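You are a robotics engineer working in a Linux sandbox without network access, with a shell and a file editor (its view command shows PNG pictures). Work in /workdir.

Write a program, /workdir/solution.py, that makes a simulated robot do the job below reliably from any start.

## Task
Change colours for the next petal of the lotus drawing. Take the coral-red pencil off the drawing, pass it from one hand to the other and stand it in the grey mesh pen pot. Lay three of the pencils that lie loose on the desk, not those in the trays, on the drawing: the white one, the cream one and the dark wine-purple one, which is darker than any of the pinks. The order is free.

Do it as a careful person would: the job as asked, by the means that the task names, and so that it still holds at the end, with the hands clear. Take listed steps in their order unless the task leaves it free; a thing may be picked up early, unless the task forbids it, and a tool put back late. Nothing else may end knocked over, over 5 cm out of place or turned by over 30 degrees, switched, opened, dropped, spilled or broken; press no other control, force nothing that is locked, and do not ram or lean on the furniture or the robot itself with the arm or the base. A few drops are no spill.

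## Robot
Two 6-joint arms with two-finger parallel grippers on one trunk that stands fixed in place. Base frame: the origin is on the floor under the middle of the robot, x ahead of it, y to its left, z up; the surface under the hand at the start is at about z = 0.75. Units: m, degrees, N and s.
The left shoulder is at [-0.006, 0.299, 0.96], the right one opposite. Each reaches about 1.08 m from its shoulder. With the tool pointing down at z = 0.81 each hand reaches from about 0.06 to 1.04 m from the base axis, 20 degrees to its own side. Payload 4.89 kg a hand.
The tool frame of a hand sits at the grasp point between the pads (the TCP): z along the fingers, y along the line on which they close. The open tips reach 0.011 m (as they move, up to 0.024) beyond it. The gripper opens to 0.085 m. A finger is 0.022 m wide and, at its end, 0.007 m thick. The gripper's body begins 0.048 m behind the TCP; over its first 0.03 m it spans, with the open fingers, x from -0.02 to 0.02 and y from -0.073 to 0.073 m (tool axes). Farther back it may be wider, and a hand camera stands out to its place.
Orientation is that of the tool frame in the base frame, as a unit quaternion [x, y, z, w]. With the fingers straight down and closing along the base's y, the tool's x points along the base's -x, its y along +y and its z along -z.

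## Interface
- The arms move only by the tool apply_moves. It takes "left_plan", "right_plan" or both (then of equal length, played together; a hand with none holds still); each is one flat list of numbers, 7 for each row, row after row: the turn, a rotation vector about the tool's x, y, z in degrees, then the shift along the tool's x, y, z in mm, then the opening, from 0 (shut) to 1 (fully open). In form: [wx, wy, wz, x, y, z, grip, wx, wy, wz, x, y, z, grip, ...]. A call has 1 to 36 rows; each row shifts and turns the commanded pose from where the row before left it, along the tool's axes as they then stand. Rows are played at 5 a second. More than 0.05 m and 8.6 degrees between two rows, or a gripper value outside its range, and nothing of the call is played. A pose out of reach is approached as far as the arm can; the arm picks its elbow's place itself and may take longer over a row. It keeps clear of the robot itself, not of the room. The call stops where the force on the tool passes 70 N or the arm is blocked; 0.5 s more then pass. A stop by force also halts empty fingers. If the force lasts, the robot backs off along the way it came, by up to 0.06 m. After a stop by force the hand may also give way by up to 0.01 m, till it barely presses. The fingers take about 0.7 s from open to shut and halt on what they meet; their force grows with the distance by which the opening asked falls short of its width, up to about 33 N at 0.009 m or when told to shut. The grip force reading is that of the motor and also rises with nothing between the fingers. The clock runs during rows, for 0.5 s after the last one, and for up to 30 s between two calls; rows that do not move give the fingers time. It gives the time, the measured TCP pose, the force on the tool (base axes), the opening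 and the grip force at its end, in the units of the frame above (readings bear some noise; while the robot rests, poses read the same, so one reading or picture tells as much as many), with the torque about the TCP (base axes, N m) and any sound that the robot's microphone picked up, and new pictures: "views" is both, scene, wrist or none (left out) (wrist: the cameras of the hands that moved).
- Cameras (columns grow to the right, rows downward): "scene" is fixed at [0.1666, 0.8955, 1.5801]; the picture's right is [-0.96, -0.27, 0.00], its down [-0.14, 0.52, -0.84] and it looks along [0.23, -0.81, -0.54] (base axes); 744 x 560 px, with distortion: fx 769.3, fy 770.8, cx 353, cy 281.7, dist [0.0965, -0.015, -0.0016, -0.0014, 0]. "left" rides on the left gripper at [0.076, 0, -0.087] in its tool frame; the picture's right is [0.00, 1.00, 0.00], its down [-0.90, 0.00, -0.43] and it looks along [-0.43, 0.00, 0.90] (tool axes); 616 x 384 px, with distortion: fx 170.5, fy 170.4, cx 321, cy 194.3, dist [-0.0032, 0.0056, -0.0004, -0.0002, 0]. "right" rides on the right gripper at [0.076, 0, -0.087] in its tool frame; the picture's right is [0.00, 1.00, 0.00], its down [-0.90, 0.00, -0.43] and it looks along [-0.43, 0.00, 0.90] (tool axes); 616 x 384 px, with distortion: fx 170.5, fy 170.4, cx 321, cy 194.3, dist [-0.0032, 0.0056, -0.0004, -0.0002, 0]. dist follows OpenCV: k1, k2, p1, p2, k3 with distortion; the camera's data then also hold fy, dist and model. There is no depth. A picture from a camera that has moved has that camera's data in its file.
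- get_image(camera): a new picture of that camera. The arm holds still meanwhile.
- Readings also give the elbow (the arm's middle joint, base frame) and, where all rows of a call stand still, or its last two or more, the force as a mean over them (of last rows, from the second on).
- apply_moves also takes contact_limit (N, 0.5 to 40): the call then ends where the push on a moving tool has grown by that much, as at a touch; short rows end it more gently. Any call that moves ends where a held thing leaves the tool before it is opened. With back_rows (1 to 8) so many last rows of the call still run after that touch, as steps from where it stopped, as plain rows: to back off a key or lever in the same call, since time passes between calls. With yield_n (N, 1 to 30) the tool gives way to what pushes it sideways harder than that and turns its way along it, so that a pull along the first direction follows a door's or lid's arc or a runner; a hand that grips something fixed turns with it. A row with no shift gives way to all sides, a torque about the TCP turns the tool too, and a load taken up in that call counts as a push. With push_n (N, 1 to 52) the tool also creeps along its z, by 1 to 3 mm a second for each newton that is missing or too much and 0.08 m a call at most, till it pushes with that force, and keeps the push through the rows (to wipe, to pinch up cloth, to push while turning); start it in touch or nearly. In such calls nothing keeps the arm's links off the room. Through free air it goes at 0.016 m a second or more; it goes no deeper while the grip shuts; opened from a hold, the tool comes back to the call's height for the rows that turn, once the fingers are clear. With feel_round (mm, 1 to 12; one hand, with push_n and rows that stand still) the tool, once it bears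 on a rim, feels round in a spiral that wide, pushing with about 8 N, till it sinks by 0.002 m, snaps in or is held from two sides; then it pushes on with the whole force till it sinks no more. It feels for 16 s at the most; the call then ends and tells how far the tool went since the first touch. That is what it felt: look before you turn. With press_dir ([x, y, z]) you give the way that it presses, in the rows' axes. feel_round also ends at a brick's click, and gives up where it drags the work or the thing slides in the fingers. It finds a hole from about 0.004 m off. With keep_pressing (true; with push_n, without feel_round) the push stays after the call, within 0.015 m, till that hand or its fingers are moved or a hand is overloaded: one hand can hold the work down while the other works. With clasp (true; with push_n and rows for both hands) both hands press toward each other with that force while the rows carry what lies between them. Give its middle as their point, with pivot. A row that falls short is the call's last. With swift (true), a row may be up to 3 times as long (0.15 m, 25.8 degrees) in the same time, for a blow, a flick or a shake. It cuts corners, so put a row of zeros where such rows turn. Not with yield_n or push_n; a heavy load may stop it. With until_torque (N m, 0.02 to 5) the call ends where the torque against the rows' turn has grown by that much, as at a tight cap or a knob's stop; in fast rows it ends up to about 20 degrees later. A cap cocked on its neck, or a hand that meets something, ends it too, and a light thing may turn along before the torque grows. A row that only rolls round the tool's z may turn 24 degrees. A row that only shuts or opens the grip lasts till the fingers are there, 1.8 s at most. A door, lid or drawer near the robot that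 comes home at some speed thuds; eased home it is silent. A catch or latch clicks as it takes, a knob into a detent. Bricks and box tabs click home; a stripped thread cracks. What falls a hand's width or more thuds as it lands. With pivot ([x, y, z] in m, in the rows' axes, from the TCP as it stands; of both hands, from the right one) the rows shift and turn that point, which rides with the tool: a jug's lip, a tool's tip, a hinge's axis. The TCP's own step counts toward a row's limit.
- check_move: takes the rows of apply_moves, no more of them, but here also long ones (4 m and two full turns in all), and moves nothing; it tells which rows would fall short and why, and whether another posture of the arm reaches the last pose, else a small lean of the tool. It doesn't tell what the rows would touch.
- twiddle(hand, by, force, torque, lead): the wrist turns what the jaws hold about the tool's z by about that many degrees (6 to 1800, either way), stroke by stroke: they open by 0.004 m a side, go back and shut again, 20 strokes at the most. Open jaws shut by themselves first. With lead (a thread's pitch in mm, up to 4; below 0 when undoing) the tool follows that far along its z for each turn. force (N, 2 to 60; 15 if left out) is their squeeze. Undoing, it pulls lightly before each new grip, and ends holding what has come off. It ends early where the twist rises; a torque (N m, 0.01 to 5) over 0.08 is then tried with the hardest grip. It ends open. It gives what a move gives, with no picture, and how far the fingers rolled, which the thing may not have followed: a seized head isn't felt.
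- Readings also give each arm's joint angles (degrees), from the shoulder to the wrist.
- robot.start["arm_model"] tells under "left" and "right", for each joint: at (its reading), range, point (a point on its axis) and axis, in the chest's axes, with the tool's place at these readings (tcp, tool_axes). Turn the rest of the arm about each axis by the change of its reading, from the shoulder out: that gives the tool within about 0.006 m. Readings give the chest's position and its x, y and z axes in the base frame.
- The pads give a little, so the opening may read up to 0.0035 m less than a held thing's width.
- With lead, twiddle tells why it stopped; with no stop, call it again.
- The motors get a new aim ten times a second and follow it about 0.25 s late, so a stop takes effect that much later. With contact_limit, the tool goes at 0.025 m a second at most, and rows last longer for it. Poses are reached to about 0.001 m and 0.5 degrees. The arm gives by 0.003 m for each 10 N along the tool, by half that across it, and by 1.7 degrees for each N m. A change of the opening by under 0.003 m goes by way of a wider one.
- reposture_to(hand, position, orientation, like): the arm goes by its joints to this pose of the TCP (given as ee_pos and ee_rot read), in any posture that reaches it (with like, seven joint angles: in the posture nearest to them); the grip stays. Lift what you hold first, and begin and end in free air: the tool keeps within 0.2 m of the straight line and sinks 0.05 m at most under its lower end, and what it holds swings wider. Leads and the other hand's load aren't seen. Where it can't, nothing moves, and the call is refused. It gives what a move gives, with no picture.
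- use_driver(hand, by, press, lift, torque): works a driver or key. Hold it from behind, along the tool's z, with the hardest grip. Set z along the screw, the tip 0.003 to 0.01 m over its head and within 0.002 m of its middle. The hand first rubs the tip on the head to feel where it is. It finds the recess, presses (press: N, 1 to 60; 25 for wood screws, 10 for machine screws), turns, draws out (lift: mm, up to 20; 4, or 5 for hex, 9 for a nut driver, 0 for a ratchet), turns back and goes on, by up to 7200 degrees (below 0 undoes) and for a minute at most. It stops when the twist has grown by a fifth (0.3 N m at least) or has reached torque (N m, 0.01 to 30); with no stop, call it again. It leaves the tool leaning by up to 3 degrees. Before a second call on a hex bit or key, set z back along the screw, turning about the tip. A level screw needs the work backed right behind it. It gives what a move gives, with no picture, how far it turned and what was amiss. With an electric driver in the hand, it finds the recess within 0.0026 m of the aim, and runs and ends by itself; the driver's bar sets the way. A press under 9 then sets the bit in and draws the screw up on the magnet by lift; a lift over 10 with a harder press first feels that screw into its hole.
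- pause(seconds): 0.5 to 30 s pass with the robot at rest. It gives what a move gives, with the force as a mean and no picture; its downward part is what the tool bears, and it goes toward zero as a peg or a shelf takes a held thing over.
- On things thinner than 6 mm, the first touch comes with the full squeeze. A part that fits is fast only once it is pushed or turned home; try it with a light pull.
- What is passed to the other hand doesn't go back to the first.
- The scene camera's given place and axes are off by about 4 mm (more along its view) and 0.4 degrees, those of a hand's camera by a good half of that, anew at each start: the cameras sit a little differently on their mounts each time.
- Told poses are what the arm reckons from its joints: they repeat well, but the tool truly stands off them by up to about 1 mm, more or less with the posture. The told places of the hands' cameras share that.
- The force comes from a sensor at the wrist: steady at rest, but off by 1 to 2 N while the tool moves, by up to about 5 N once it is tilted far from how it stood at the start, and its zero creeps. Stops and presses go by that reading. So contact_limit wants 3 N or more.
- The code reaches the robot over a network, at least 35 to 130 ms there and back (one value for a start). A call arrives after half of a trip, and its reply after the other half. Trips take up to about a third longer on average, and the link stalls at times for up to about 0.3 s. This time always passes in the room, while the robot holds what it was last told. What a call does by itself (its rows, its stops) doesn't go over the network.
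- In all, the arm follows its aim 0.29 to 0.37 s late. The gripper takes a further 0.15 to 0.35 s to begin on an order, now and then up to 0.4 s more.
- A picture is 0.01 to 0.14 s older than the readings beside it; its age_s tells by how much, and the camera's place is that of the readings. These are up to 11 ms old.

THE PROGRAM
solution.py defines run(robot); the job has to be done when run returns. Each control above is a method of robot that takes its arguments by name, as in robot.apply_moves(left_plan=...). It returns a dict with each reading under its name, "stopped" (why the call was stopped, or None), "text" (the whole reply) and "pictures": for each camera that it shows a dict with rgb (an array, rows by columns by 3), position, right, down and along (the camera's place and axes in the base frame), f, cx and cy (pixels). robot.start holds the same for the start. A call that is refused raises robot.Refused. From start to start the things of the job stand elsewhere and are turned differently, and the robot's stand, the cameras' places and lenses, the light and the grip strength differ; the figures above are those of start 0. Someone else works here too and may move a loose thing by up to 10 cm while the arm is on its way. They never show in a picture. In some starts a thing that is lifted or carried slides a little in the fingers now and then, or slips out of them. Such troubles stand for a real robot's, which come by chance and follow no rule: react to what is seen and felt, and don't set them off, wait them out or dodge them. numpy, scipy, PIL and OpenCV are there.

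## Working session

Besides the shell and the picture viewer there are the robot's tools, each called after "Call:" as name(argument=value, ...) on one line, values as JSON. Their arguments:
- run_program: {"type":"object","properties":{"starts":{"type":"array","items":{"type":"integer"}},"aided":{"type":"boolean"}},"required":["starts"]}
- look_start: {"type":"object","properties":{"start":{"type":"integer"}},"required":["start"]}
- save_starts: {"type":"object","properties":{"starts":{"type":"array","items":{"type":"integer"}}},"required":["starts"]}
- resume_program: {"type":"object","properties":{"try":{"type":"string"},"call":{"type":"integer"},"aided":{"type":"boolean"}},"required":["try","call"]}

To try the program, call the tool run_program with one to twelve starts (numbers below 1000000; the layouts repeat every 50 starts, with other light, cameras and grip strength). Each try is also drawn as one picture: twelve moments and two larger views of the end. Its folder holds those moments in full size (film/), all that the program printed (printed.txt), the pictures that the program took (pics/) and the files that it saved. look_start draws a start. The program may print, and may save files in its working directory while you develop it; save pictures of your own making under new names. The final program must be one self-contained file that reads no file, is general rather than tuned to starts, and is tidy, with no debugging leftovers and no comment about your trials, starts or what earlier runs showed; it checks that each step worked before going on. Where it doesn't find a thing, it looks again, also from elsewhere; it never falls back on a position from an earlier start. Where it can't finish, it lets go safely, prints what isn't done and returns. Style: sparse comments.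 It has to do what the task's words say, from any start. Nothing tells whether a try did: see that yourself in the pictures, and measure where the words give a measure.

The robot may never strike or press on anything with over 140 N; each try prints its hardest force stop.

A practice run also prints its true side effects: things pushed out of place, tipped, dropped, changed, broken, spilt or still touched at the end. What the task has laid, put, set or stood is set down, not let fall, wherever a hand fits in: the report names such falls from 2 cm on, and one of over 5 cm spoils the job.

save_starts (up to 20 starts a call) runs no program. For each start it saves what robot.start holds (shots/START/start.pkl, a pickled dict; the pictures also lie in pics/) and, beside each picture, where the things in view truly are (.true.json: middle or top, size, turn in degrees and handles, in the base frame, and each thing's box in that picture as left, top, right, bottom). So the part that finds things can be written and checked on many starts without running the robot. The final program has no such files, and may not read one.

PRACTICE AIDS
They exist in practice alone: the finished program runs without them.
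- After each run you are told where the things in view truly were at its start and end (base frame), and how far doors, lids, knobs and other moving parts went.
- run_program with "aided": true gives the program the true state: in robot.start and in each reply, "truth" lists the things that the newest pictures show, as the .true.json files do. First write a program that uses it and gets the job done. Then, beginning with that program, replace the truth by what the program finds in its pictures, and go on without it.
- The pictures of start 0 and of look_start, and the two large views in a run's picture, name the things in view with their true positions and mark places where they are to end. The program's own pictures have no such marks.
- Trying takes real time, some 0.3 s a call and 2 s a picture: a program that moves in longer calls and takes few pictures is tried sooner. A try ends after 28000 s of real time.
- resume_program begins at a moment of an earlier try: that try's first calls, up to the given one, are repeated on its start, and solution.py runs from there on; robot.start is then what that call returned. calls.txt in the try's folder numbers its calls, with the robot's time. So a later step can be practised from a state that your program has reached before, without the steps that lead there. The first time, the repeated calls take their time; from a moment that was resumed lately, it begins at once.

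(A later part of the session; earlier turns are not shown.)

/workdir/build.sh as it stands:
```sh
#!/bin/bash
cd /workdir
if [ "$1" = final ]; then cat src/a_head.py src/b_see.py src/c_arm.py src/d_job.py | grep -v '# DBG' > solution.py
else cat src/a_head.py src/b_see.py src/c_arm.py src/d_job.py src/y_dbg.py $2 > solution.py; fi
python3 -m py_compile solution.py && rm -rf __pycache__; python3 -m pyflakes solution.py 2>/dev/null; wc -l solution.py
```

Call:
run_program(starts=[71,80,106,173])

```text
start 71: the program ran to its end; ended at 245 s after 151 calls; force stops 0; side effects: none; picture: runs/022_start71/film.png
truly, at the start (base frame, m): neon coral pencil middle [0.929, -0.165, 0.776], turned -104.0 degrees; pen pot middle [0.42, 0.395, 0.799], turned -123.0 degrees; white pencil middle [0.57, -0.381, 0.754], turned -110.0 degrees; lotus drawing middle [0.946, -0.072, 0.772], its own corners [[0.776, 0.016, 0.772], [0.816, -0.212, 0.772], [1.116, -0.16, 0.772], [1.076, 0.068, 0.772]], 100% lying open; cream pencil middle [0.485, 0.079, 0.754], turned -128.0 degrees; mulberry pencil middle [0.629, -0.145, 0.754], turned -87.0 degrees; tangerine pencil middle [0.676, -0.396, 0.754], turned -88.0 degrees; magenta pencil middle [0.702, -0.388, 0.754], turned -91.0 degrees; rose pink pencil middle [0.728, -0.38, 0.754], turned -87.0 degrees; jet black pencil middle [0.839, -0.366, 0.768], turned 93.0 degrees; peat pencil middle [0.847, -0.365, 0.768], turned 93.0 degrees; iron grey pencil middle [0.855, -0.366, 0.768], turned 93.0 degrees; spruce pencil middle [0.826, -0.254, 0.754], turned 28.0 degrees; soot pencil middle [0.863, -0.364, 0.768], turned 93.0 degrees; swatch book cover middle [0.843, -0.394, 0.76], turned to -0.0 degrees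 (shut 0.0, open 185.0); olive green pencil middle [0.842, -0.278, 0.754], turned 21.0 degrees
truly, at the end (base frame, m): neon coral pencil middle [0.415, 0.41, 0.826], turned -66.0 degrees; pen pot middle [0.42, 0.395, 0.799], turned -123.0 degrees; white pencil middle [0.901, -0.086, 0.776], turned -170.0 degrees; lotus drawing middle [0.946, -0.07, 0.772], its own corners [[0.776, 0.018, 0.772], [0.814, -0.21, 0.772], [1.115, -0.159, 0.772], [1.077, 0.069, 0.772]], 100% lying open; cream pencil middle [0.919, -0.134, 0.776], turned -170.0 degrees; mulberry pencil middle [0.898, -0.058, 0.776], turned -170.0 degrees
truly, parts that move: swatch book cover turns from 0 (shut) to 185 (open) degrees: -0 at the start, -0 to -0 on the way, -0 at the end; sketchbook cover turns from 0 (shut) to 185 (open) degrees: -0 at the start, -0 to -0 on the way, -0 at the end; binder clip's jaw turns from 0 (shut) to 40 (open) degrees: -0 at the start, -0 to -0 on the way, -0 at the end
Trying again: the pencil slipped out of the right hand.
Trying again: the pencil slipped out of the left hand.

start 80: the program ran to its end; ended at 267 s after 152 calls; force stops 0; side effects: none; picture: runs/022_start80/film.png
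truly, at the start (base frame, m): neon coral pencil middle [0.929, -0.215, 0.776], turned -104.0 degrees; pen pot middle [0.547, 0.43, 0.799], turned 138.0 degrees; white pencil middle [0.442, -0.315, 0.754], turned -67.0 degrees; lotus drawing middle [0.946, -0.122, 0.772], its own corners [[0.776, -0.034, 0.772], [0.816, -0.262, 0.772], [1.116, -0.21, 0.772], [1.076, 0.018, 0.772]], 100% lying open; cream pencil middle [0.561, 0.216, 0.754], turned 27.0 degrees; mulberry pencil middle [0.582, -0.373, 0.754], turned 109.0 degrees; fuchsia pencil middle [0.686, -0.106, 0.754], turned -89.0 degrees; carmine pencil middle [0.707, -0.12, 0.754], turned -92.0 degrees; pumpkin pencil middle [0.767, 0.14, 0.757], turned -104.0 degrees; blush pencil middle [0.775, 0.139, 0.757], turned -104.0 degrees
truly, at the end (base frame, m): neon coral pencil middle [0.556, 0.443, 0.826], turned -123.0 degrees; pen pot middle [0.547, 0.429, 0.799], turned 138.0 degrees; white pencil middle [0.908, -0.131, 0.776], turned 10.0 degrees; lotus drawing middle [0.946, -0.123, 0.772], its own corners [[0.776, -0.036, 0.772], [0.816, -0.263, 0.772], [1.117, -0.211, 0.772], [1.077, 0.017, 0.772]], 100% lying open; cream pencil middle [0.924, -0.179, 0.776], turned 10.0 degrees; mulberry pencil middle [0.903, -0.09, 0.776], turned -170.0 degrees; tangerine pencil middle [0.676, -0.446, 0.754], turned -88.0 degrees
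truly, parts that move: binder clip's jaw turns from 0 (shut) to 40 (open) degrees: -0 at the start, -0 to -0 on the way, -0 at the end; sketchbook cover turns from 0 (shut) to 185 (open) degrees: -0 at the start, -0 to -0 on the way, -0 at the end; binder clip's jaw turns from 0 (shut) to 40 (open) degrees: -0 at the start, -0 to -0 on the way, -0 at the end; binder clip's jaw turns from 0 (shut) to 40 (open) degrees: -0 at the start, -0 to -0 on the way, -0 at the end; swatch book cover turns from 0 (shut) to 185 (open) degrees: -0 at the start, -0 to -0 on the way, -0 at the end
Trying again: the pencil slipped out of the right hand.
Trying again: the pencil slipped out of the left hand.

start 106: the program ran to its end; ended at 237 s after 148 calls; force stops 0; side effects: none; picture: runs/022_start106/film.png
truly, at the start (base frame, m): neon coral pencil middle [0.829, -0.215, 0.776], turned -104.0 degrees; pen pot middle [0.415, 0.314, 0.799], turned -105.0 degrees; white pencil middle [0.344, -0.076, 0.754], turned 100.0 degrees; lotus drawing middle [0.846, -0.122, 0.772], its own corners [[0.676, -0.034, 0.772], [0.716, -0.262, 0.772], [1.016, -0.21, 0.772], [0.976, 0.018, 0.772]], 100% lying open; cream pencil middle [0.443, 0.091, 0.754], turned -116.0 degrees; mulberry pencil middle [0.467, -0.272, 0.754], turned 149.0 degrees; rose pink pencil middle [0.628, -0.43, 0.754], turned -87.0 degrees; magenta pencil middle [0.602, -0.438, 0.754], turned -91.0 degrees; tangerine pencil middle [0.576, -0.446, 0.754], turned -88.0 degrees; jet black pencil middle [0.739, -0.416, 0.768], turned 93.0 degrees; spruce pencil middle [0.726, -0.304, 0.754], turned 28.0 degrees; peat pencil middle [0.747, -0.415, 0.768], turned 93.0 degrees; iron grey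 pencil middle [0.755, -0.416, 0.768], turned 93.0 degrees; olive green pencil middle [0.742, -0.328, 0.754], turned 21.0 degrees; soot pencil middle [0.763, -0.414, 0.768], turned 93.0 degrees; leaf green pencil middle [0.753, -0.313, 0.754], turned 21.0 degrees
truly, at the end (base frame, m): neon coral pencil middle [0.408, 0.323, 0.827], turned -59.0 degrees; pen pot middle [0.418, 0.31, 0.799], turned -105.0 degrees; white pencil middle [0.819, -0.128, 0.776], turned 10.0 degrees; lotus drawing middle [0.847, -0.121, 0.772], its own corners [[0.678, -0.031, 0.772], [0.714, -0.259, 0.772], [1.015, -0.21, 0.772], [0.979, 0.018, 0.772]], 100% lying open; cream pencil middle [0.815, -0.089, 0.776], turned -171.0 degrees; mulberry pencil middle [0.826, -0.167, 0.776], turned -170.0 degrees; tangerine pencil middle [0.576, -0.446, 0.754], turned -88.0 degrees; magenta pencil middle [0.602, -0.438, 0.754], turned -91.0 degrees; binder clip's jaw middle [0.651, 0.591, 0.766], turned to -0.0 degrees (shut 0.0, open 40.0); eraser middle [0.65, -0.6, 0.756], turned -65.0 degrees; binder clip middle [0.647, 0.588, 0.757], turned -60.0 degrees; rose pink pencil middle [0.628, -0.43, 0.754], turned -87.0 degrees; blending stump middle [0.589, -0.76, 0.755], turned -82.0 degrees; binder clip's jaw middle [0.69, 0.641, 0.766], turned to -0.0 degrees (shut 0.0, open 40.0); binder clip middle [0.691, 0.636, 0.757], turned 10.0 degrees
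truly, parts that move: binder clip's jaw turns from 0 (shut) to 40 (open) degrees: -0 at the start, -0 to -0 on the way, -0 at the end; binder clip's jaw turns from 0 (shut) to 40 (open) degrees: -0 at the start, -0 to -0 on the way, -0 at the end; sketchbook cover turns from 0 (shut) to 185 (open) degrees: -0 at the start, -0 to -0 on the way, -0 at the end; binder clip's jaw turns from 0 (shut) to 40 (open) degrees: -0 at the start, -0 to -0 on the way, -0 at the end; swatch book cover turns from 0 (shut) to 185 (open) degrees: -0 at the start, -0 to -0 on the way, -0 at the end
Trying again: the pencil slipped out of the right hand.
Trying again: the pencil slipped out of the left hand.

start 173: the program ran to its end; ended at 265 s after 153 calls; force stops 0; side effects: none; picture: runs/022_start173/film.png
truly, at the start (base frame, m): neon coral pencil middle [0.929, -0.215, 0.776], turned -104.0 degrees; pen pot middle [0.625, 0.417, 0.799], turned -177.0 degrees; white pencil middle [0.612, -0.37, 0.754], turned -115.0 degrees; lotus drawing middle [0.946, -0.122, 0.772], its own corners [[0.776, -0.034, 0.772], [0.816, -0.262, 0.772], [1.116, -0.209, 0.772], [1.076, 0.018, 0.772]], 100% lying open; cream pencil middle [0.589, 0.214, 0.754], turned 148.0 degrees; mulberry pencil middle [0.495, -0.037, 0.754], turned 130.0 degrees; pumpkin pencil middle [0.767, 0.14, 0.757], turned -104.0 degrees; blush pencil middle [0.775, 0.139, 0.757], turned -104.0 degrees; peach pencil middle [0.783, 0.136, 0.757], turned -104.0 degrees; salmon pencil middle [0.791, 0.135, 0.757], turned -104.0 degrees; fuchsia pencil middle [0.686, -0.106, 0.754], turned -89.0 degrees; carmine pencil middle [0.707, -0.12, 0.754], turned -92.0 degrees; colour test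 sheet middle [0.83, 0.37, 0.75], its own corners [[0.72, 0.436, 0.75], [0.73, 0.289, 0.75], [0.94, 0.304, 0.75], [0.93, 0.451, 0.75]], 100% lying open; amber pencil middle [0.756, 0.04, 0.754], turned -12.0 degrees; jasmine yellow pencil middle [0.838, 0.122, 0.757], turned -104.0 degrees; burnt umber pencil middle [0.752, 0.024, 0.754], turned -12.0 degrees
truly, at the end (base frame, m): neon coral pencil middle [0.629, 0.403, 0.826], turned 97.0 degrees; pen pot middle [0.625, 0.418, 0.799], turned -177.0 degrees; white pencil middle [0.917, -0.125, 0.776], turned -170.0 degrees; lotus drawing middle [0.945, -0.116, 0.772], its own corners [[0.778, -0.024, 0.772], [0.811, -0.253, 0.772], [1.113, -0.209, 0.772], [1.079, 0.02, 0.772]], 100% lying open; cream pencil middle [0.921, -0.179, 0.776], turned -170.0 degrees; mulberry pencil middle [0.895, -0.094, 0.776], turned 11.0 degrees; tangerine pencil middle [0.676, -0.446, 0.754], turned -88.0 degrees
truly, parts that move: binder clip's jaw turns from 0 (shut) to 40 (open) degrees: -0 at the start, -0 to -0 on the way, -0 at the end; binder clip's jaw turns from 0 (shut) to 40 (open) degrees: -0 at the start, -0 to -0 on the way, -0 at the end; binder clip's jaw turns from 0 (shut) to 40 (open) degrees: -0 at the start, -0 to -0 on the way, -0 at the end; sketchbook cover turns from 0 (shut) to 185 (open) degrees: -0 at the start, -0 to -0 on the way, -0 at the end; swatch book cover turns from 0 (shut) to 185 (open) degrees: -0 at the start, -0 to -0 on the way, -0 at the end
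Trying again: the pencil slipped out of the right hand.
Trying again: the pencil slipped out of the left hand.
```

```bash
cd /workdir && ./build.sh final && cp solution.py tmp/final_b.py && rm -rf tmp/src_023 && cp -r src tmp/src_023; grep -nE "log\(|DBG|open\(|truth|show\(" solution.py; awk 'length>120{print FILENAME": "FNR}' solution.py; python3 - <<'EOF'
import re,ast
s=open('/workdir/solution.py').read()
t=ast.parse(s)
names=set()
for n in ast.walk(t):
    if isinstance(n,(ast.FunctionDef,ast.ClassDef)): names.add(n.name)
    if isinstance(n,ast.Name) and isinstance(n.ctx,ast.Store): names.add(n.id)
    if isinstance(n,ast.Attribute) and isinstance(n.ctx,ast.Store): names.add(n.attr)
    if isinstance(n,ast.alias): names.add((n.asname or n.name))
print([n for n in names if len(re.findall(r'\b'+re.escape(n)+r'\b',s))<2])
EOF
grep -nE "#" solution.py | cut -c1-140; ls runs | sed 's/.*start//' | sort -n | uniq | tr '\n' ' '
```

```text
1128 solution.py
[]
17:TIPS = 0.0244          # how far the nearly shut finger ends reach beyond the TCP
19:PINCH = np.array([0.0, 0.0, 0.022])        # where a pencil picked off the desk sits in the tool frame
20:CARRY = SHEET_TOP + 0.018                  # loads travel this low, so that a slip is a short fall
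22:LEAN, ENTRY = np.radians(22), 0.135        # the slant and the length of the way into the pot
78:# ---------------------------------------------------------------- pictures
176:    axis: np.ndarray       # from the blunt end to the point
180:    light: float = 0.0     # brightest channel as a multiple of the desk's brightness
181:    purity: float = 0.0    # redness beside the glint
182:    apart: float = 1.0     # share of its sides where bare desk shows
184:    whole: bool = True     # both ends in sight
185:    task: str = ""         # the kind that it was laid as
262:        # Its line runs on into a stroke of the drawing, so only the point counts.
296:    axis: np.ndarray       # the long one, pointing away from the robot
379:# ---------------------------------------------------------------- arms
459:        self.held = None       # blunt end and point of the held pencil, in the tool frame
551:            # Held by its point, it can swing; its length then tells where on the line of sight the end is.
558:# ---------------------------------------------------------------- the job
565:        self.standing = None       # the coral pencil in the pot, relative to the pot
567:        self.missed = []           # places where a grasp failed
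580:    # ---- getting about
643:    # ---- finding things
719:            # Ends fade against the paper, but a short yellowish line there is the lotus's stem.
780:    # ---- picking up and laying down
937:    # ---- the coral pencil
990:        trusted = hand.crosswise       # held so, the pencil goes in with the pot out of the camera's sight
1029:            # Once passed, the pencil stays with the left hand.
1042:    # ---- keeping at it
0 1 2 3 4 5 6 7 8 9 10 11 12 13 14 15 16 17 18 19 20 21 22 23 24 25 26 27 28 29 30 31 32 33 34 35 36 37 38 39 40 41 42 43 44 45 46 71 80 92 106 133 151 173 204 257 310 363 416 471 524 
```

Call:
run_program(starts=[47,48,49,1002,1055,1109,1162,1223,1276,1338,1391,1445])

```text
start 47: the program ran to its end; ended at 183 s after 109 calls; force stops 0; side effects: none; picture: runs/023_start47/film.png
truly, at the start (base frame, m): neon coral pencil middle [0.879, -0.215, 0.776], turned -104.0 degrees; pen pot middle [0.402, 0.274, 0.799], turned 113.0 degrees; white pencil middle [0.541, -0.443, 0.754], turned -130.0 degrees; lotus drawing middle [0.896, -0.122, 0.772], its own corners [[0.726, -0.034, 0.772], [0.766, -0.262, 0.772], [1.066, -0.21, 0.772], [1.026, 0.018, 0.772]], 100% lying open; cream pencil middle [0.592, 0.192, 0.754], turned -140.0 degrees; mulberry pencil middle [0.391, -0.343, 0.754], turned -69.0 degrees; tangerine pencil middle [0.626, -0.446, 0.754], turned -88.0 degrees; magenta pencil middle [0.652, -0.438, 0.754], turned -91.0 degrees; rose pink pencil middle [0.678, -0.43, 0.754], turned -87.0 degrees; jet black pencil middle [0.789, -0.416, 0.768], turned 93.0 degrees; peat pencil middle [0.797, -0.415, 0.768], turned 93.0 degrees; iron grey pencil middle [0.805, -0.416, 0.768], turned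 93.0 degrees; eraser middle [0.7, -0.6, 0.756], turned -65.0 degrees; swatch book cover middle [0.793, -0.444, 0.76], turned to -0.0 degrees (shut 0.0, open 185.0); soot pencil middle [0.813, -0.414, 0.768], turned 93.0 degrees; swatch book middle [0.793, -0.444, 0.754], turned -86.0 degrees
truly, at the end (base frame, m): neon coral pencil middle [0.406, 0.289, 0.826], turned -93.0 degrees; pen pot middle [0.402, 0.272, 0.799], turned 113.0 degrees; white pencil middle [0.862, -0.126, 0.776], turned -170.0 degrees; lotus drawing middle [0.896, -0.122, 0.772], its own corners [[0.726, -0.034, 0.772], [0.766, -0.262, 0.772], [1.066, -0.21, 0.772], [1.026, 0.018, 0.772]], 100% lying open; cream pencil middle [0.873, -0.165, 0.776], turned -170.0 degrees; mulberry pencil middle [0.858, -0.086, 0.776], turned 10.0 degrees; tangerine pencil middle [0.626, -0.446, 0.754], turned -88.0 degrees; magenta pencil middle [0.652, -0.438, 0.754], turned -91.0 degrees; binder clip's jaw middle [0.701, 0.591, 0.766], turned to -0.0 degrees (shut 0.0, open 40.0); binder clip middle [0.697, 0.588, 0.757], turned -60.0 degrees; rose pink pencil middle [0.678, -0.43, 0.754], turned -87.0 degrees; eraser middle [0.7, -0.6, 0.756], turned -65.0 degrees
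truly, parts that move: swatch book cover turns from 0 (shut) to 185 (open) degrees: -0 at the start, -0 to -0 on the way, -0 at the end; binder clip's jaw turns from 0 (shut) to 40 (open) degrees: -0 at the start, -0 to -0 on the way, -0 at the end; sketchbook cover turns from 0 (shut) to 185 (open) degrees: -0 at the start, -0 to -0 on the way, -0 at the end

start 48: the program ran to its end; ended at 183 s after 111 calls; force stops 0; side effects: none; picture: runs/023_start48/film.png
truly, at the start (base frame, m): neon coral pencil middle [0.879, -0.265, 0.776], turned -104.0 degrees; pen pot middle [0.378, 0.296, 0.799], turned -160.0 degrees; white pencil middle [0.391, -0.213, 0.754], turned 78.0 degrees; lotus drawing middle [0.896, -0.172, 0.772], its own corners [[0.726, -0.084, 0.772], [0.766, -0.312, 0.772], [1.066, -0.26, 0.772], [1.026, -0.032, 0.772]], 100% lying open; cream pencil middle [0.515, -0.064, 0.754], turned 82.0 degrees; mulberry pencil middle [0.383, -0.397, 0.754], turned 62.0 degrees; tangerine pencil middle [0.626, -0.496, 0.754], turned -88.0 degrees; magenta pencil middle [0.652, -0.488, 0.754], turned -91.0 degrees; rose pink pencil middle [0.678, -0.48, 0.754], turned -87.0 degrees; jet black pencil middle [0.789, -0.466, 0.768], turned 93.0 degrees; peat pencil middle [0.797, -0.465, 0.768], turned 93.0 degrees; eraser middle [0.7, -0.65, 0.756], turned -65.0 degrees; swatch book cover middle [0.793, -0.494, 0.76], turned to -0.0 degrees (shut 0.0, open 185.0); iron grey pencil middle [0.805, -0.466, 0.768], turned 93.0 degrees; swatch book middle [0.793, -0.494, 0.754], turned -86.0 degrees; soot pencil middle [0.813, -0.464, 0.768], turned 93.0 degrees
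truly, at the end (base frame, m): neon coral pencil middle [0.384, 0.311, 0.826], turned -90.0 degrees; pen pot middle [0.379, 0.294, 0.799], turned -160.0 degrees; white pencil middle [0.863, -0.176, 0.776], turned 10.0 degrees; lotus drawing middle [0.896, -0.171, 0.772], its own corners [[0.726, -0.084, 0.772], [0.765, -0.311, 0.772], [1.066, -0.259, 0.772], [1.026, -0.032, 0.772]], 100% lying open; cream pencil middle [0.859, -0.136, 0.776], turned 10.0 degrees; mulberry pencil middle [0.871, -0.216, 0.776], turned 10.0 degrees; tangerine pencil middle [0.626, -0.496, 0.754], turned -88.0 degrees; magenta pencil middle [0.652, -0.488, 0.754], turned -91.0 degrees; rose pink pencil middle [0.678, -0.48, 0.754], turned -87.0 degrees; binder clip's jaw middle [0.701, 0.541, 0.766], turned to -0.0 degrees (shut 0.0, open 40.0); binder clip middle [0.697, 0.538, 0.757], turned -60.0 degrees
truly, parts that move: swatch book cover turns from 0 (shut) to 185 (open) degrees: -0 at the start, -0 to -0 on the way, -0 at the end; binder clip's jaw turns from 0 (shut) to 40 (open) degrees: -0 at the start, -0 to -0 on the way, -0 at the end; sketchbook cover turns from 0 (shut) to 185 (open) degrees: -0 at the start, -0 to -0 on the way, -0 at the end

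start 49: the program ran to its end; ended at 181 s after 112 calls; force stops 0; side effects: none; picture: runs/023_start49/film.png
truly, at the start (base frame, m): neon coral pencil middle [0.879, -0.215, 0.776], turned -104.0 degrees; pen pot middle [0.594, 0.241, 0.799], turned 30.0 degrees; white pencil middle [0.469, -0.411, 0.754], turned -143.0 degrees; lotus drawing middle [0.896, -0.122, 0.772], its own corners [[0.726, -0.034, 0.772], [0.766, -0.262, 0.772], [1.066, -0.21, 0.772], [1.026, 0.018, 0.772]], 100% lying open; cream pencil middle [0.519, 0.052, 0.754], turned 84.0 degrees; mulberry pencil middle [0.485, -0.315, 0.754], turned 175.0 degrees; pumpkin pencil middle [0.717, 0.14, 0.757], turned -104.0 degrees; blush pencil middle [0.725, 0.139, 0.757], turned -104.0 degrees; peach pencil middle [0.733, 0.136, 0.757], turned -104.0 degrees; amber pencil middle [0.706, 0.04, 0.754], turned -12.0 degrees; burnt umber pencil middle [0.702, 0.024, 0.754], turned -12.0 degrees; salmon pencil middle [0.741, 0.134, 0.757], turned -104.0 degrees; lemon yellow pencil middle [0.707, 0.005, 0.754], turned -11.0 degrees; sunflower pencil middle [0.713, 0.013, 0.754], turned -11.0 degrees; yellow ochre pencil middle [0.727, 0.027, 0.754], turned -12.0 degrees; jasmine yellow pencil middle [0.788, 0.122, 0.757], turned -104.0 degrees
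truly, at the end (base frame, m): neon coral pencil middle [0.595, 0.256, 0.826], turned -89.0 degrees; pen pot middle [0.594, 0.24, 0.799], turned 30.0 degrees; white pencil middle [0.865, -0.127, 0.776], turned -171.0 degrees; lotus drawing middle [0.896, -0.121, 0.772], its own corners [[0.727, -0.033, 0.772], [0.765, -0.26, 0.772], [1.066, -0.21, 0.772], [1.027, 0.018, 0.772]], 100% lying open; cream pencil middle [0.871, -0.167, 0.776], turned 9.0 degrees; mulberry pencil middle [0.863, -0.088, 0.776], turned -171.0 degrees; tangerine pencil middle [0.626, -0.446, 0.754], turned -88.0 degrees; magenta pencil middle [0.652, -0.438, 0.754], turned -91.0 degrees; binder clip middle [0.697, 0.588, 0.757], turned -60.0 degrees; rose pink pencil middle [0.678, -0.43, 0.754], turned -87.0 degrees; eraser middle [0.7, -0.6, 0.756], turned -65.0 degrees
truly, parts that move: binder clip's jaw turns from 0 (shut) to 40 (open) degrees: -0 at the start, -0 to -0 on the way, -0 at the end; sketchbook cover turns from 0 (shut) to 185 (open) degrees: -0 at the start, -0 to -0 on the way, -0 at the end; swatch book cover turns from 0 (shut) to 185 (open) degrees: -0 at the start, -0 to -0 on the way, -0 at the end

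start 1002: the program ran to its end; ended at 190 s after 111 calls; force stops 0; side effects: none; picture: runs/023_start1002/film.png
truly, at the start (base frame, m): neon coral pencil middle [0.829, -0.215, 0.776], turned -104.0 degrees; pen pot middle [0.385, 0.294, 0.799], turned 101.0 degrees; white pencil middle [0.47, -0.33, 0.754], turned 71.0 degrees; lotus drawing middle [0.846, -0.122, 0.772], its own corners [[0.676, -0.034, 0.772], [0.716, -0.262, 0.772], [1.016, -0.21, 0.772], [0.976, 0.018, 0.772]], 100% lying open; cream pencil middle [0.347, 0.034, 0.754], turned 95.0 degrees; mulberry pencil middle [0.336, -0.163, 0.754], turned -113.0 degrees; carmine pencil middle [0.607, -0.12, 0.754], turned -92.0 degrees; magenta pencil middle [0.602, -0.438, 0.754], turned -91.0 degrees; fuchsia pencil middle [0.586, -0.106, 0.754], turned -89.0 degrees; rose pink pencil middle [0.628, -0.43, 0.754], turned -87.0 degrees; tangerine pencil middle [0.576, -0.446, 0.754], turned -88.0 degrees; spruce pencil middle [0.726, -0.304, 0.754], turned 28.0 degrees; olive green pencil middle [0.742, -0.328, 0.754], turned 21.0 degrees; leaf green pencil middle [0.753, -0.313, 0.754], turned 21.0 degrees; jet black pencil middle [0.739, -0.416, 0.768], turned 93.0 degrees; pumpkin pencil middle [0.667, 0.14, 0.757], turned -104.0 degrees
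truly, at the end (base frame, m): neon coral pencil middle [0.382, 0.309, 0.826], turned -85.0 degrees; pen pot middle [0.385, 0.293, 0.799], turned 101.0 degrees; white pencil middle [0.813, -0.127, 0.776], turned 10.0 degrees; lotus drawing middle [0.846, -0.12, 0.772], its own corners [[0.677, -0.03, 0.772], [0.714, -0.258, 0.772], [1.015, -0.209, 0.772], [0.978, 0.019, 0.772]], 100% lying open; cream pencil middle [0.808, -0.087, 0.776], turned 10.0 degrees; mulberry pencil middle [0.826, -0.166, 0.776], turned -170.0 degrees; tangerine pencil middle [0.576, -0.446, 0.754], turned -88.0 degrees; magenta pencil middle [0.602, -0.438, 0.754], turned -91.0 degrees; eraser middle [0.65, -0.6, 0.756], turned -65.0 degrees; rose pink pencil middle [0.628, -0.43, 0.754], turned -87.0 degrees; blending stump middle [0.589, -0.76, 0.755], turned -82.0 degrees
truly, parts that move: binder clip's jaw turns from 0 (shut) to 40 (open) degrees: -0 at the start, -0 to -0 on the way, -0 at the end; sketchbook cover turns from 0 (shut) to 185 (open) degrees: -0 at the start, -0 to -0 on the way, -0 at the end; swatch book cover turns from 0 (shut) to 185 (open) degrees: -0 at the start, -0 to -0 on the way, -0 at the end

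start 1055: the program ran to its end; ended at 190 s after 111 calls; force stops 0; side effects: none; picture: runs/023_start1055/film.png
truly, at the start (base frame, m): neon coral pencil middle [0.829, -0.165, 0.776], turned -104.0 degrees; pen pot middle [0.494, 0.238, 0.799], turned 72.0 degrees; white pencil middle [0.349, -0.269, 0.754], turned 91.0 degrees; lotus drawing middle [0.846, -0.072, 0.772], its own corners [[0.676, 0.016, 0.772], [0.716, -0.212, 0.772], [1.016, -0.16, 0.772], [0.976, 0.068, 0.772]], 100% lying open; cream pencil middle [0.45, 0.126, 0.754], turned -167.0 degrees; mulberry pencil middle [0.34, -0.002, 0.754], turned 170.0 degrees; tangerine pencil middle [0.576, -0.396, 0.754], turned -88.0 degrees; magenta pencil middle [0.602, -0.388, 0.754], turned -91.0 degrees; rose pink pencil middle [0.628, -0.38, 0.754], turned -87.0 degrees; carmine pencil middle [0.607, -0.07, 0.754], turned -92.0 degrees; pumpkin pencil middle [0.667, 0.19, 0.757], turned -104.0 degrees; fuchsia pencil middle [0.586, -0.056, 0.754], turned -89.0 degrees; blush pencil middle [0.675, 0.189, 0.757], turned -104.0 degrees; peach pencil middle [0.683, 0.186, 0.757], turned -104.0 degrees; salmon pencil middle [0.691, 0.184, 0.757], turned -104.0 degrees; spruce pencil middle [0.726, -0.254, 0.754], turned 28.0 degrees
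truly, at the end (base frame, m): neon coral pencil middle [0.49, 0.253, 0.826], turned -81.0 degrees; pen pot middle [0.494, 0.237, 0.799], turned 72.0 degrees; white pencil middle [0.816, -0.083, 0.776], turned 10.0 degrees; lotus drawing middle [0.846, -0.077, 0.772], its own corners [[0.675, 0.009, 0.772], [0.717, -0.218, 0.772], [1.017, -0.162, 0.772], [0.975, 0.065, 0.772]], 100% lying open; cream pencil middle [0.81, -0.044, 0.776], turned -169.0 degrees; mulberry pencil middle [0.826, -0.126, 0.776], turned -170.0 degrees; tangerine pencil middle [0.576, -0.396, 0.754], turned -88.0 degrees; eraser middle [0.65, -0.55, 0.756], turned -65.0 degrees; blending stump middle [0.589, -0.71, 0.755], turned -82.0 degrees; binder clip's jaw middle [0.651, 0.641, 0.766], turned to -0.0 degrees (shut 0.0, open 40.0); magenta pencil middle [0.602, -0.388, 0.754], turned -91.0 degrees; binder clip middle [0.647, 0.638, 0.757], turned -60.0 degrees; rose pink pencil middle [0.628, -0.38, 0.754], turned -87.0 degrees
truly, parts that move: binder clip's jaw turns from 0 (shut) to 40 (open) degrees: -0 at the start, -0 to -0 on the way, -0 at the end; sketchbook cover turns from 0 (shut) to 185 (open) degrees: -0 at the start, -0 to -0 on the way, -0 at the end; swatch book cover turns from 0 (shut) to 185 (open) degrees: -0 at the start, -0 to -0 on the way, -0 at the end

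start 1109: the program ran to its end; ended at 199 s after 119 calls; force stops 0; side effects: none; picture: runs/023_start1109/film.png
truly, at the start (base frame, m): neon coral pencil middle [0.829, -0.265, 0.776], turned -104.0 degrees; pen pot middle [0.536, 0.382, 0.799], turned 37.0 degrees; white pencil middle [0.322, -0.232, 0.754], turned -144.0 degrees; lotus drawing middle [0.846, -0.172, 0.772], its own corners [[0.676, -0.084, 0.772], [0.716, -0.312, 0.772], [1.016, -0.26, 0.772], [0.976, -0.032, 0.772]], 100% lying open; cream pencil middle [0.34, 0.028, 0.754], turned -111.0 degrees; mulberry pencil middle [0.488, -0.212, 0.754], turned -63.0 degrees; pumpkin pencil middle [0.667, 0.09, 0.757], turned -104.0 degrees; blush pencil middle [0.675, 0.089, 0.757], turned -104.0 degrees; peach pencil middle [0.683, 0.086, 0.757], turned -104.0 degrees; salmon pencil middle [0.691, 0.084, 0.757], turned -104.0 degrees; amber pencil middle [0.656, -0.01, 0.754], turned -12.0 degrees; jasmine yellow pencil middle [0.738, 0.072, 0.757], turned -104.0 degrees; burnt umber pencil middle [0.652, -0.026, 0.754], turned -12.0 degrees; marigold pencil middle [0.754, 0.07, 0.757], turned -104.0 degrees; tray of warm colour pencils middle [0.758, 0.069, 0.755], turned -104.0 degrees; yellow ochre pencil middle [0.677, -0.023, 0.754], turned -12.0 degrees
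truly, at the end (base frame, m): neon coral pencil middle [0.534, 0.397, 0.826], turned -83.0 degrees; pen pot middle [0.536, 0.381, 0.799], turned 37.0 degrees; white pencil middle [0.811, -0.179, 0.776], turned -171.0 degrees; lotus drawing middle [0.846, -0.17, 0.772], its own corners [[0.677, -0.081, 0.772], [0.714, -0.309, 0.772], [1.015, -0.26, 0.772], [0.978, -0.032, 0.772]], 100% lying open; cream pencil middle [0.796, -0.153, 0.776], turned 174.0 degrees; mulberry pencil middle [0.781, -0.231, 0.776], turned -6.0 degrees; tangerine pencil middle [0.576, -0.496, 0.754], turned -88.0 degrees; magenta pencil middle [0.602, -0.488, 0.754], turned -91.0 degrees; binder clip's jaw middle [0.651, 0.541, 0.766], turned to -0.0 degrees (shut 0.0, open 40.0); rose pink pencil middle [0.628, -0.48, 0.754], turned -87.0 degrees; binder clip middle [0.647, 0.538, 0.757], turned -60.0 degrees; eraser middle [0.65, -0.65, 0.756], turned -65.0 degrees; binder clip's jaw middle [0.69, 0.591, 0.766], turned to -0.0 degrees (shut 0.0, open 40.0); binder clip middle [0.691, 0.586, 0.757], turned 10.0 degrees
truly, parts that move: binder clip's jaw turns from 0 (shut) to 40 (open) degrees: -0 at the start, -0 to -0 on the way, -0 at the end; binder clip's jaw turns from 0 (shut) to 40 (open) degrees: -0 at the start, -0 to -0 on the way, -0 at the end; binder clip's jaw turns from 0 (shut) to 40 (open) degrees: -0 at the start, -0 to -0 on the way, -0 at the end; sketchbook cover turns from 0 (shut) to 185 (open) degrees: -0 at the start, -0 to -0 on the way, -0 at the end; swatch book cover turns from 0 (shut) to 185 (open) degrees: -0 at the start, -0 to -0 on the way, -0 at the end

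start 1162: the program ran to its end; ended at 188 s after 113 calls; force stops 0; side effects: none; picture: runs/023_start1162/film.png
truly, at the start (base frame, m): neon coral pencil middle [0.879, -0.265, 0.776], turned -104.0 degrees; pen pot middle [0.612, 0.364, 0.799], turned 115.0 degrees; white pencil middle [0.468, -0.319, 0.754], turned 70.0 degrees; lotus drawing middle [0.896, -0.172, 0.772], its own corners [[0.726, -0.084, 0.772], [0.766, -0.312, 0.772], [1.066, -0.259, 0.772], [1.026, -0.032, 0.772]], 100% lying open; cream pencil middle [0.496, 0.031, 0.754], turned 45.0 degrees; mulberry pencil middle [0.53, -0.327, 0.754], turned 93.0 degrees; pumpkin pencil middle [0.717, 0.09, 0.757], turned -104.0 degrees; blush pencil middle [0.725, 0.089, 0.757], turned -104.0 degrees; peach pencil middle [0.733, 0.086, 0.757], turned -104.0 degrees; salmon pencil middle [0.741, 0.085, 0.757], turned -104.0 degrees; amber pencil middle [0.706, -0.01, 0.754], turned -12.0 degrees; burnt umber pencil middle [0.702, -0.026, 0.754], turned -12.0 degrees; sunflower pencil middle [0.713, -0.037, 0.754], turned -11.0 degrees; lemon yellow pencil middle [0.707, -0.045, 0.754], turned -11.0 degrees; yellow ochre pencil middle [0.727, -0.023, 0.754], turned -12.0 degrees; jasmine yellow pencil middle [0.788, 0.072, 0.757], turned -104.0 degrees
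truly, at the end (base frame, m): neon coral pencil middle [0.614, 0.379, 0.826], turned -89.0 degrees; pen pot middle [0.612, 0.363, 0.799], turned 115.0 degrees; white pencil middle [0.866, -0.177, 0.776], turned 10.0 degrees; lotus drawing middle [0.896, -0.172, 0.772], its own corners [[0.726, -0.084, 0.772], [0.766, -0.312, 0.772], [1.066, -0.259, 0.772], [1.026, -0.032, 0.772]], 100% lying open; cream pencil middle [0.874, -0.216, 0.776], turned 10.0 degrees; mulberry pencil middle [0.858, -0.138, 0.776], turned 10.0 degrees; tangerine pencil middle [0.626, -0.496, 0.754], turned -88.0 degrees; magenta pencil middle [0.652, -0.488, 0.754], turned -91.0 degrees; binder clip's jaw middle [0.701, 0.541, 0.766], turned to -0.0 degrees (shut 0.0, open 40.0); rose pink pencil middle [0.678, -0.48, 0.754], turned -87.0 degrees; binder clip middle [0.696, 0.538, 0.757], turned -60.0 degrees
truly, parts that move: binder clip's jaw turns from 0 (shut) to 40 (open) degrees: -0 at the start, -0 to -0 on the way, -0 at the end; binder clip's jaw turns from 0 (shut) to 40 (open) degrees: -0 at the start, -0 to -0 on the way, -0 at the end; binder clip's jaw turns from 0 (shut) to 40 (open) degrees: -0 at the start, -0 to -0 on the way, -0 at the end; sketchbook cover turns from 0 (shut) to 185 (open) degrees: -0 at the start, -0 to -0 on the way, -0 at the end; swatch book cover turns from 0 (shut) to 185 (open) degrees: -0 at the start, -0 to -0 on the way, -0 at the end

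start 1223: the program ran to its end; ended at 199 s after 113 calls; force stops 0; side effects: none; picture: runs/023_start1223/film.png
truly, at the start (base frame, m): neon coral pencil middle [0.929, -0.215, 0.776], turned -104.0 degrees; pen pot middle [0.625, 0.417, 0.799], turned -177.0 degrees; white pencil middle [0.612, -0.37, 0.754], turned -115.0 degrees; lotus drawing middle [0.946, -0.122, 0.772], its own corners [[0.776, -0.034, 0.772], [0.816, -0.262, 0.772], [1.116, -0.21, 0.772], [1.076, 0.018, 0.772]], 100% lying open; cream pencil middle [0.589, 0.214, 0.754], turned 148.0 degrees; mulberry pencil middle [0.495, -0.037, 0.754], turned 130.0 degrees; fuchsia pencil middle [0.686, -0.106, 0.754], turned -89.0 degrees; carmine pencil middle [0.707, -0.12, 0.754], turned -92.0 degrees; tangerine pencil middle [0.676, -0.446, 0.754], turned -88.0 degrees; magenta pencil middle [0.702, -0.438, 0.754], turned -91.0 degrees; rose pink pencil middle [0.728, -0.43, 0.754], turned -87.0 degrees; pumpkin pencil middle [0.767, 0.14, 0.757], turned -104.0 degrees
truly, at the end (base frame, m): neon coral pencil middle [0.625, 0.431, 0.826], turned -86.0 degrees; pen pot middle [0.626, 0.415, 0.799], turned -177.0 degrees; white pencil middle [0.907, -0.132, 0.776], turned -169.0 degrees; lotus drawing middle [0.946, -0.123, 0.772], its own corners [[0.775, -0.037, 0.772], [0.817, -0.265, 0.772], [1.117, -0.209, 0.772], [1.075, 0.018, 0.772]], 100% lying open; cream pencil middle [0.926, -0.168, 0.776], turned -170.0 degrees; mulberry pencil middle [0.898, -0.091, 0.776], turned 10.0 degrees; tangerine pencil middle [0.676, -0.446, 0.754], turned -88.0 degrees
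truly, parts that move: binder clip's jaw turns from 0 (shut) to 40 (open) degrees: -0 at the start, -0 to -0 on the way, -0 at the end; binder clip's jaw turns from 0 (shut) to 40 (open) degrees: -0 at the start, -0 to -0 on the way, -0 at the end; sketchbook cover turns from 0 (shut) to 185 (open) degrees: -0 at the start, -0 to -0 on the way, -0 at the end; swatch book cover turns from 0 (shut) to 185 (open) degrees: -0 at the start, -0 to -0 on the way, -0 at the end

start 1276: the program ran to its end; ended at 190 s after 111 calls; force stops 0; side effects: none; picture: runs/023_start1276/film.png
truly, at the start (base frame, m): neon coral pencil middle [0.829, -0.215, 0.776], turned -104.0 degrees; pen pot middle [0.4, 0.326, 0.799], turned -70.0 degrees; white pencil middle [0.454, -0.433, 0.754], turned 19.0 degrees; lotus drawing middle [0.846, -0.122, 0.772], its own corners [[0.676, -0.034, 0.772], [0.716, -0.262, 0.772], [1.016, -0.209, 0.772], [0.976, 0.018, 0.772]], 100% lying open; cream pencil middle [0.376, -0.135, 0.754], turned -31.0 degrees; mulberry pencil middle [0.461, 0.074, 0.754], turned 98.0 degrees; pumpkin pencil middle [0.667, 0.14, 0.757], turned -104.0 degrees; amber pencil middle [0.656, 0.04, 0.754], turned -12.0 degrees; burnt umber pencil middle [0.652, 0.024, 0.754], turned -12.0 degrees; blush pencil middle [0.675, 0.139, 0.757], turned -104.0 degrees; peach pencil middle [0.683, 0.136, 0.757], turned -104.0 degrees; lemon yellow pencil middle [0.657, 0.005, 0.754], turned -11.0 degrees; salmon pencil middle [0.691, 0.135, 0.757], turned -104.0 degrees; sunflower pencil middle [0.663, 0.013, 0.754], turned -11.0 degrees; yellow ochre pencil middle [0.677, 0.027, 0.754], turned -12.0 degrees; jasmine yellow pencil middle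 [0.738, 0.122, 0.757], turned -104.0 degrees
truly, at the end (base frame, m): neon coral pencil middle [0.4, 0.341, 0.826], turned -88.0 degrees; pen pot middle [0.4, 0.325, 0.799], turned -70.0 degrees; white pencil middle [0.819, -0.129, 0.776], turned 10.0 degrees; lotus drawing middle [0.846, -0.122, 0.772], its own corners [[0.676, -0.034, 0.772], [0.716, -0.262, 0.772], [1.016, -0.21, 0.772], [0.977, 0.018, 0.772]], 100% lying open; cream pencil middle [0.811, -0.091, 0.776], turned 10.0 degrees; mulberry pencil middle [0.828, -0.179, 0.776], turned 10.0 degrees; tangerine pencil middle [0.576, -0.446, 0.754], turned -88.0 degrees; magenta pencil middle [0.602, -0.438, 0.754], turned -91.0 degrees; binder clip middle [0.646, 0.588, 0.757], turned -60.0 degrees; eraser middle [0.65, -0.6, 0.756], turned -65.0 degrees; rose pink pencil middle [0.628, -0.43, 0.754], turned -87.0 degrees; blending stump middle [0.589, -0.76, 0.755], turned -82.0 degrees; binder clip middle [0.691, 0.636, 0.757], turned 10.0 degrees
truly, parts that move: binder clip's jaw turns from 0 (shut) to 40 (open) degrees: -0 at the start, -0 to -0 on the way, -0 at the end; sketchbook cover turns from 0 (shut) to 185 (open) degrees: -0 at the start, -0 to -0 on the way, -0 at the end; swatch book cover turns from 0 (shut) to 185 (open) degrees: -0 at the start, -0 to -0 on the way, -0 at the end; binder clip's jaw turns from 0 (shut) to 40 (open) degrees: -0 at the start, -0 to -0 on the way, -0 at the end; binder clip's jaw turns from 0 (shut) to 40 (open) degrees: -0 at the start, -0 to -0 on the way, -0 at the end

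start 1338: the program ran to its end; ended at 208 s after 125 calls; force stops 0; side effects: none; picture: runs/023_start1338/film.png
truly, at the start (base frame, m): neon coral pencil middle [0.879, -0.265, 0.776], turned -104.0 degrees; pen pot middle [0.501, 0.313, 0.799], turned -178.0 degrees; white pencil middle [0.463, -0.35, 0.754], turned 31.0 degrees; lotus drawing middle [0.896, -0.172, 0.772], its own corners [[0.726, -0.084, 0.772], [0.766, -0.312, 0.772], [1.066, -0.259, 0.772], [1.026, -0.032, 0.772]], 100% lying open; cream pencil middle [0.506, 0.122, 0.754], turned 133.0 degrees; mulberry pencil middle [0.514, -0.167, 0.754], turned -80.0 degrees; rose pink pencil middle [0.678, -0.48, 0.754], turned -87.0 degrees; magenta pencil middle [0.652, -0.488, 0.754], turned -91.0 degrees; tangerine pencil middle [0.626, -0.496, 0.754], turned -88.0 degrees; jet black pencil middle [0.789, -0.466, 0.768], turned 93.0 degrees; peat pencil middle [0.797, -0.465, 0.768], turned 93.0 degrees; iron grey pencil middle [0.805, -0.465, 0.768], turned 93.0 degrees; spruce pencil middle [0.776, -0.354, 0.754], turned 28.0 degrees; soot pencil middle [0.813, -0.464, 0.768], turned 93.0 degrees; olive green pencil middle [0.792, -0.378, 0.754], turned 21.0 degrees; onyx pencil middle [0.821, -0.463, 0.768], turned 93.0 degrees
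truly, at the end (base frame, m): neon coral pencil middle [0.502, 0.33, 0.826], turned -93.0 degrees; pen pot middle [0.501, 0.314, 0.799], turned 179.0 degrees; white pencil middle [0.866, -0.18, 0.776], turned 10.0 degrees; lotus drawing middle [0.896, -0.172, 0.772], its own corners [[0.726, -0.085, 0.772], [0.766, -0.312, 0.772], [1.066, -0.259, 0.772], [1.026, -0.032, 0.772]], 100% lying open; cream pencil middle [0.857, -0.141, 0.776], turned 10.0 degrees; mulberry pencil middle [0.877, -0.228, 0.776], turned -170.0 degrees; tangerine pencil middle [0.626, -0.496, 0.754], turned -88.0 degrees; magenta pencil middle [0.652, -0.488, 0.754], turned -91.0 degrees; rose pink pencil middle [0.678, -0.48, 0.754], turned -87.0 degrees; binder clip middle [0.696, 0.538, 0.757], turned -60.0 degrees
truly, parts that move: binder clip's jaw turns from 0 (shut) to 40 (open) degrees: -0 at the start, -0 to -0 on the way, -0 at the end; sketchbook cover turns from 0 (shut) to 185 (open) degrees: -0 at the start, -0 to -0 on the way, -0 at the end; swatch book cover turns from 0 (shut) to 185 (open) degrees: -0 at the start, -0 to -0 on the way, -0 at the end; binder clip's jaw turns from 0 (shut) to 40 (open) degrees: -0 at the start, -0 to -0 on the way, -0 at the end; binder clip's jaw turns from 0 (shut) to 40 (open) degrees: -0 at the start, -0 to -0 on the way, -0 at the end
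Trying again: the pencil slipped out of the right hand.

start 1391: the program ran to its end; ended at 188 s after 113 calls; force stops 0; side effects: none; picture: runs/023_start1391/film.png
truly, at the start (base frame, m): neon coral pencil middle [0.929, -0.215, 0.776], turned -104.0 degrees; pen pot middle [0.602, 0.203, 0.799], turned -124.0 degrees; white pencil middle [0.422, -0.306, 0.754], turned 138.0 degrees; lotus drawing middle [0.946, -0.122, 0.772], its own corners [[0.776, -0.034, 0.772], [0.816, -0.262, 0.772], [1.116, -0.21, 0.772], [1.076, 0.018, 0.772]], 100% lying open; cream pencil middle [0.505, -0.071, 0.754], turned -126.0 degrees; mulberry pencil middle [0.432, -0.145, 0.754], turned -90.0 degrees; tangerine pencil middle [0.676, -0.446, 0.754], turned -88.0 degrees; pumpkin pencil middle [0.767, 0.14, 0.757], turned -104.0 degrees; magenta pencil middle [0.702, -0.438, 0.754], turned -91.0 degrees; blush pencil middle [0.775, 0.139, 0.757], turned -104.0 degrees; peach pencil middle [0.783, 0.136, 0.757], turned -104.0 degrees; salmon pencil middle [0.791, 0.134, 0.757], turned -104.0 degrees; rose pink pencil middle [0.728, -0.43, 0.754], turned -87.0 degrees; amber pencil middle [0.756, 0.04, 0.754], turned -12.0 degrees; burnt umber pencil middle [0.752, 0.024, 0.754], turned -12.0 degrees; sunflower pencil middle [0.763, 0.013, 0.754], turned -11.0 degrees
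truly, at the end (base frame, m): neon coral pencil middle [0.604, 0.218, 0.826], turned -91.0 degrees; pen pot middle [0.602, 0.201, 0.799], turned -124.0 degrees; white pencil middle [0.905, -0.135, 0.776], turned -170.0 degrees; lotus drawing middle [0.946, -0.123, 0.772], its own corners [[0.775, -0.036, 0.772], [0.817, -0.264, 0.772], [1.117, -0.209, 0.772], [1.075, 0.018, 0.772]], 100% lying open; cream pencil middle [0.903, -0.103, 0.776], turned -170.0 degrees; mulberry pencil middle [0.93, -0.18, 0.776], turned -170.0 degrees; tangerine pencil middle [0.676, -0.446, 0.754], turned -88.0 degrees
truly, parts that move: sketchbook cover turns from 0 (shut) to 185 (open) degrees: -0 at the start, -0 to -0 on the way, -0 at the end; swatch book cover turns from 0 (shut) to 185 (open) degrees: -0 at the start, -0 to -0 on the way, -0 at the end

start 1445: the program ran to its end; ended at 187 s after 111 calls; force stops 0; side effects: none; picture: runs/023_start1445/film.png
truly, at the start (base frame, m): neon coral pencil middle [0.879, -0.215, 0.776], turned -104.0 degrees; pen pot middle [0.439, 0.259, 0.799], turned 62.0 degrees; white pencil middle [0.493, -0.261, 0.754], turned 93.0 degrees; lotus drawing middle [0.896, -0.122, 0.772], its own corners [[0.726, -0.034, 0.772], [0.766, -0.262, 0.772], [1.066, -0.21, 0.772], [1.026, 0.018, 0.772]], 100% lying open; cream pencil middle [0.573, -0.019, 0.754], turned -74.0 degrees; mulberry pencil middle [0.408, -0.051, 0.754], turned 78.0 degrees; tangerine pencil middle [0.626, -0.446, 0.754], turned -88.0 degrees; magenta pencil middle [0.652, -0.438, 0.754], turned -91.0 degrees; rose pink pencil middle [0.678, -0.43, 0.754], turned -87.0 degrees; jet black pencil middle [0.789, -0.416, 0.768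], turned 93.0 degrees; spruce pencil middle [0.776, -0.304, 0.754], turned 28.0 degrees; peat pencil middle [0.797, -0.415, 0.768], turned 93.0 degrees; iron grey pencil middle [0.805, -0.416, 0.768], turned 93.0 degrees; olive green pencil middle [0.792, -0.328, 0.754], turned 21.0 degrees; pumpkin pencil middle [0.717, 0.14, 0.757], turned -104.0 degrees; carmine pencil middle [0.657, -0.12, 0.754], turned -92.0 degrees
truly, at the end (base frame, m): neon coral pencil middle [0.44, 0.273, 0.826], turned -85.0 degrees; pen pot middle [0.44, 0.257, 0.799], turned 62.0 degrees; white pencil middle [0.866, -0.126, 0.776], turned 10.0 degrees; lotus drawing middle [0.896, -0.122, 0.772], its own corners [[0.726, -0.035, 0.772], [0.766, -0.262, 0.772], [1.066, -0.21, 0.772], [1.026, 0.018, 0.772]], 100% lying open; cream pencil middle [0.86, -0.087, 0.776], turned -170.0 degrees; mulberry pencil middle [0.873, -0.166, 0.776], turned 10.0 degrees; tangerine pencil middle [0.626, -0.446, 0.754], turned -88.0 degrees; magenta pencil middle [0.652, -0.438, 0.754], turned -91.0 degrees; rose pink pencil middle [0.678, -0.43, 0.754], turned -87.0 degrees; eraser middle [0.7, -0.6, 0.756], turned -65.0 degrees
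truly, parts that move: sketchbook cover turns from 0 (shut) to 185 (open) degrees: -0 at the start, -0 to -0 on the way, -0 at the end; swatch book cover turns from 0 (shut) to 185 (open) degrees: -0 at the start, -0 to -0 on the way, -0 at the end; binder clip's jaw turns from 0 (shut) to 40 (open) degrees: -0 at the start, -0 to -0 on the way, -0 at the end
```

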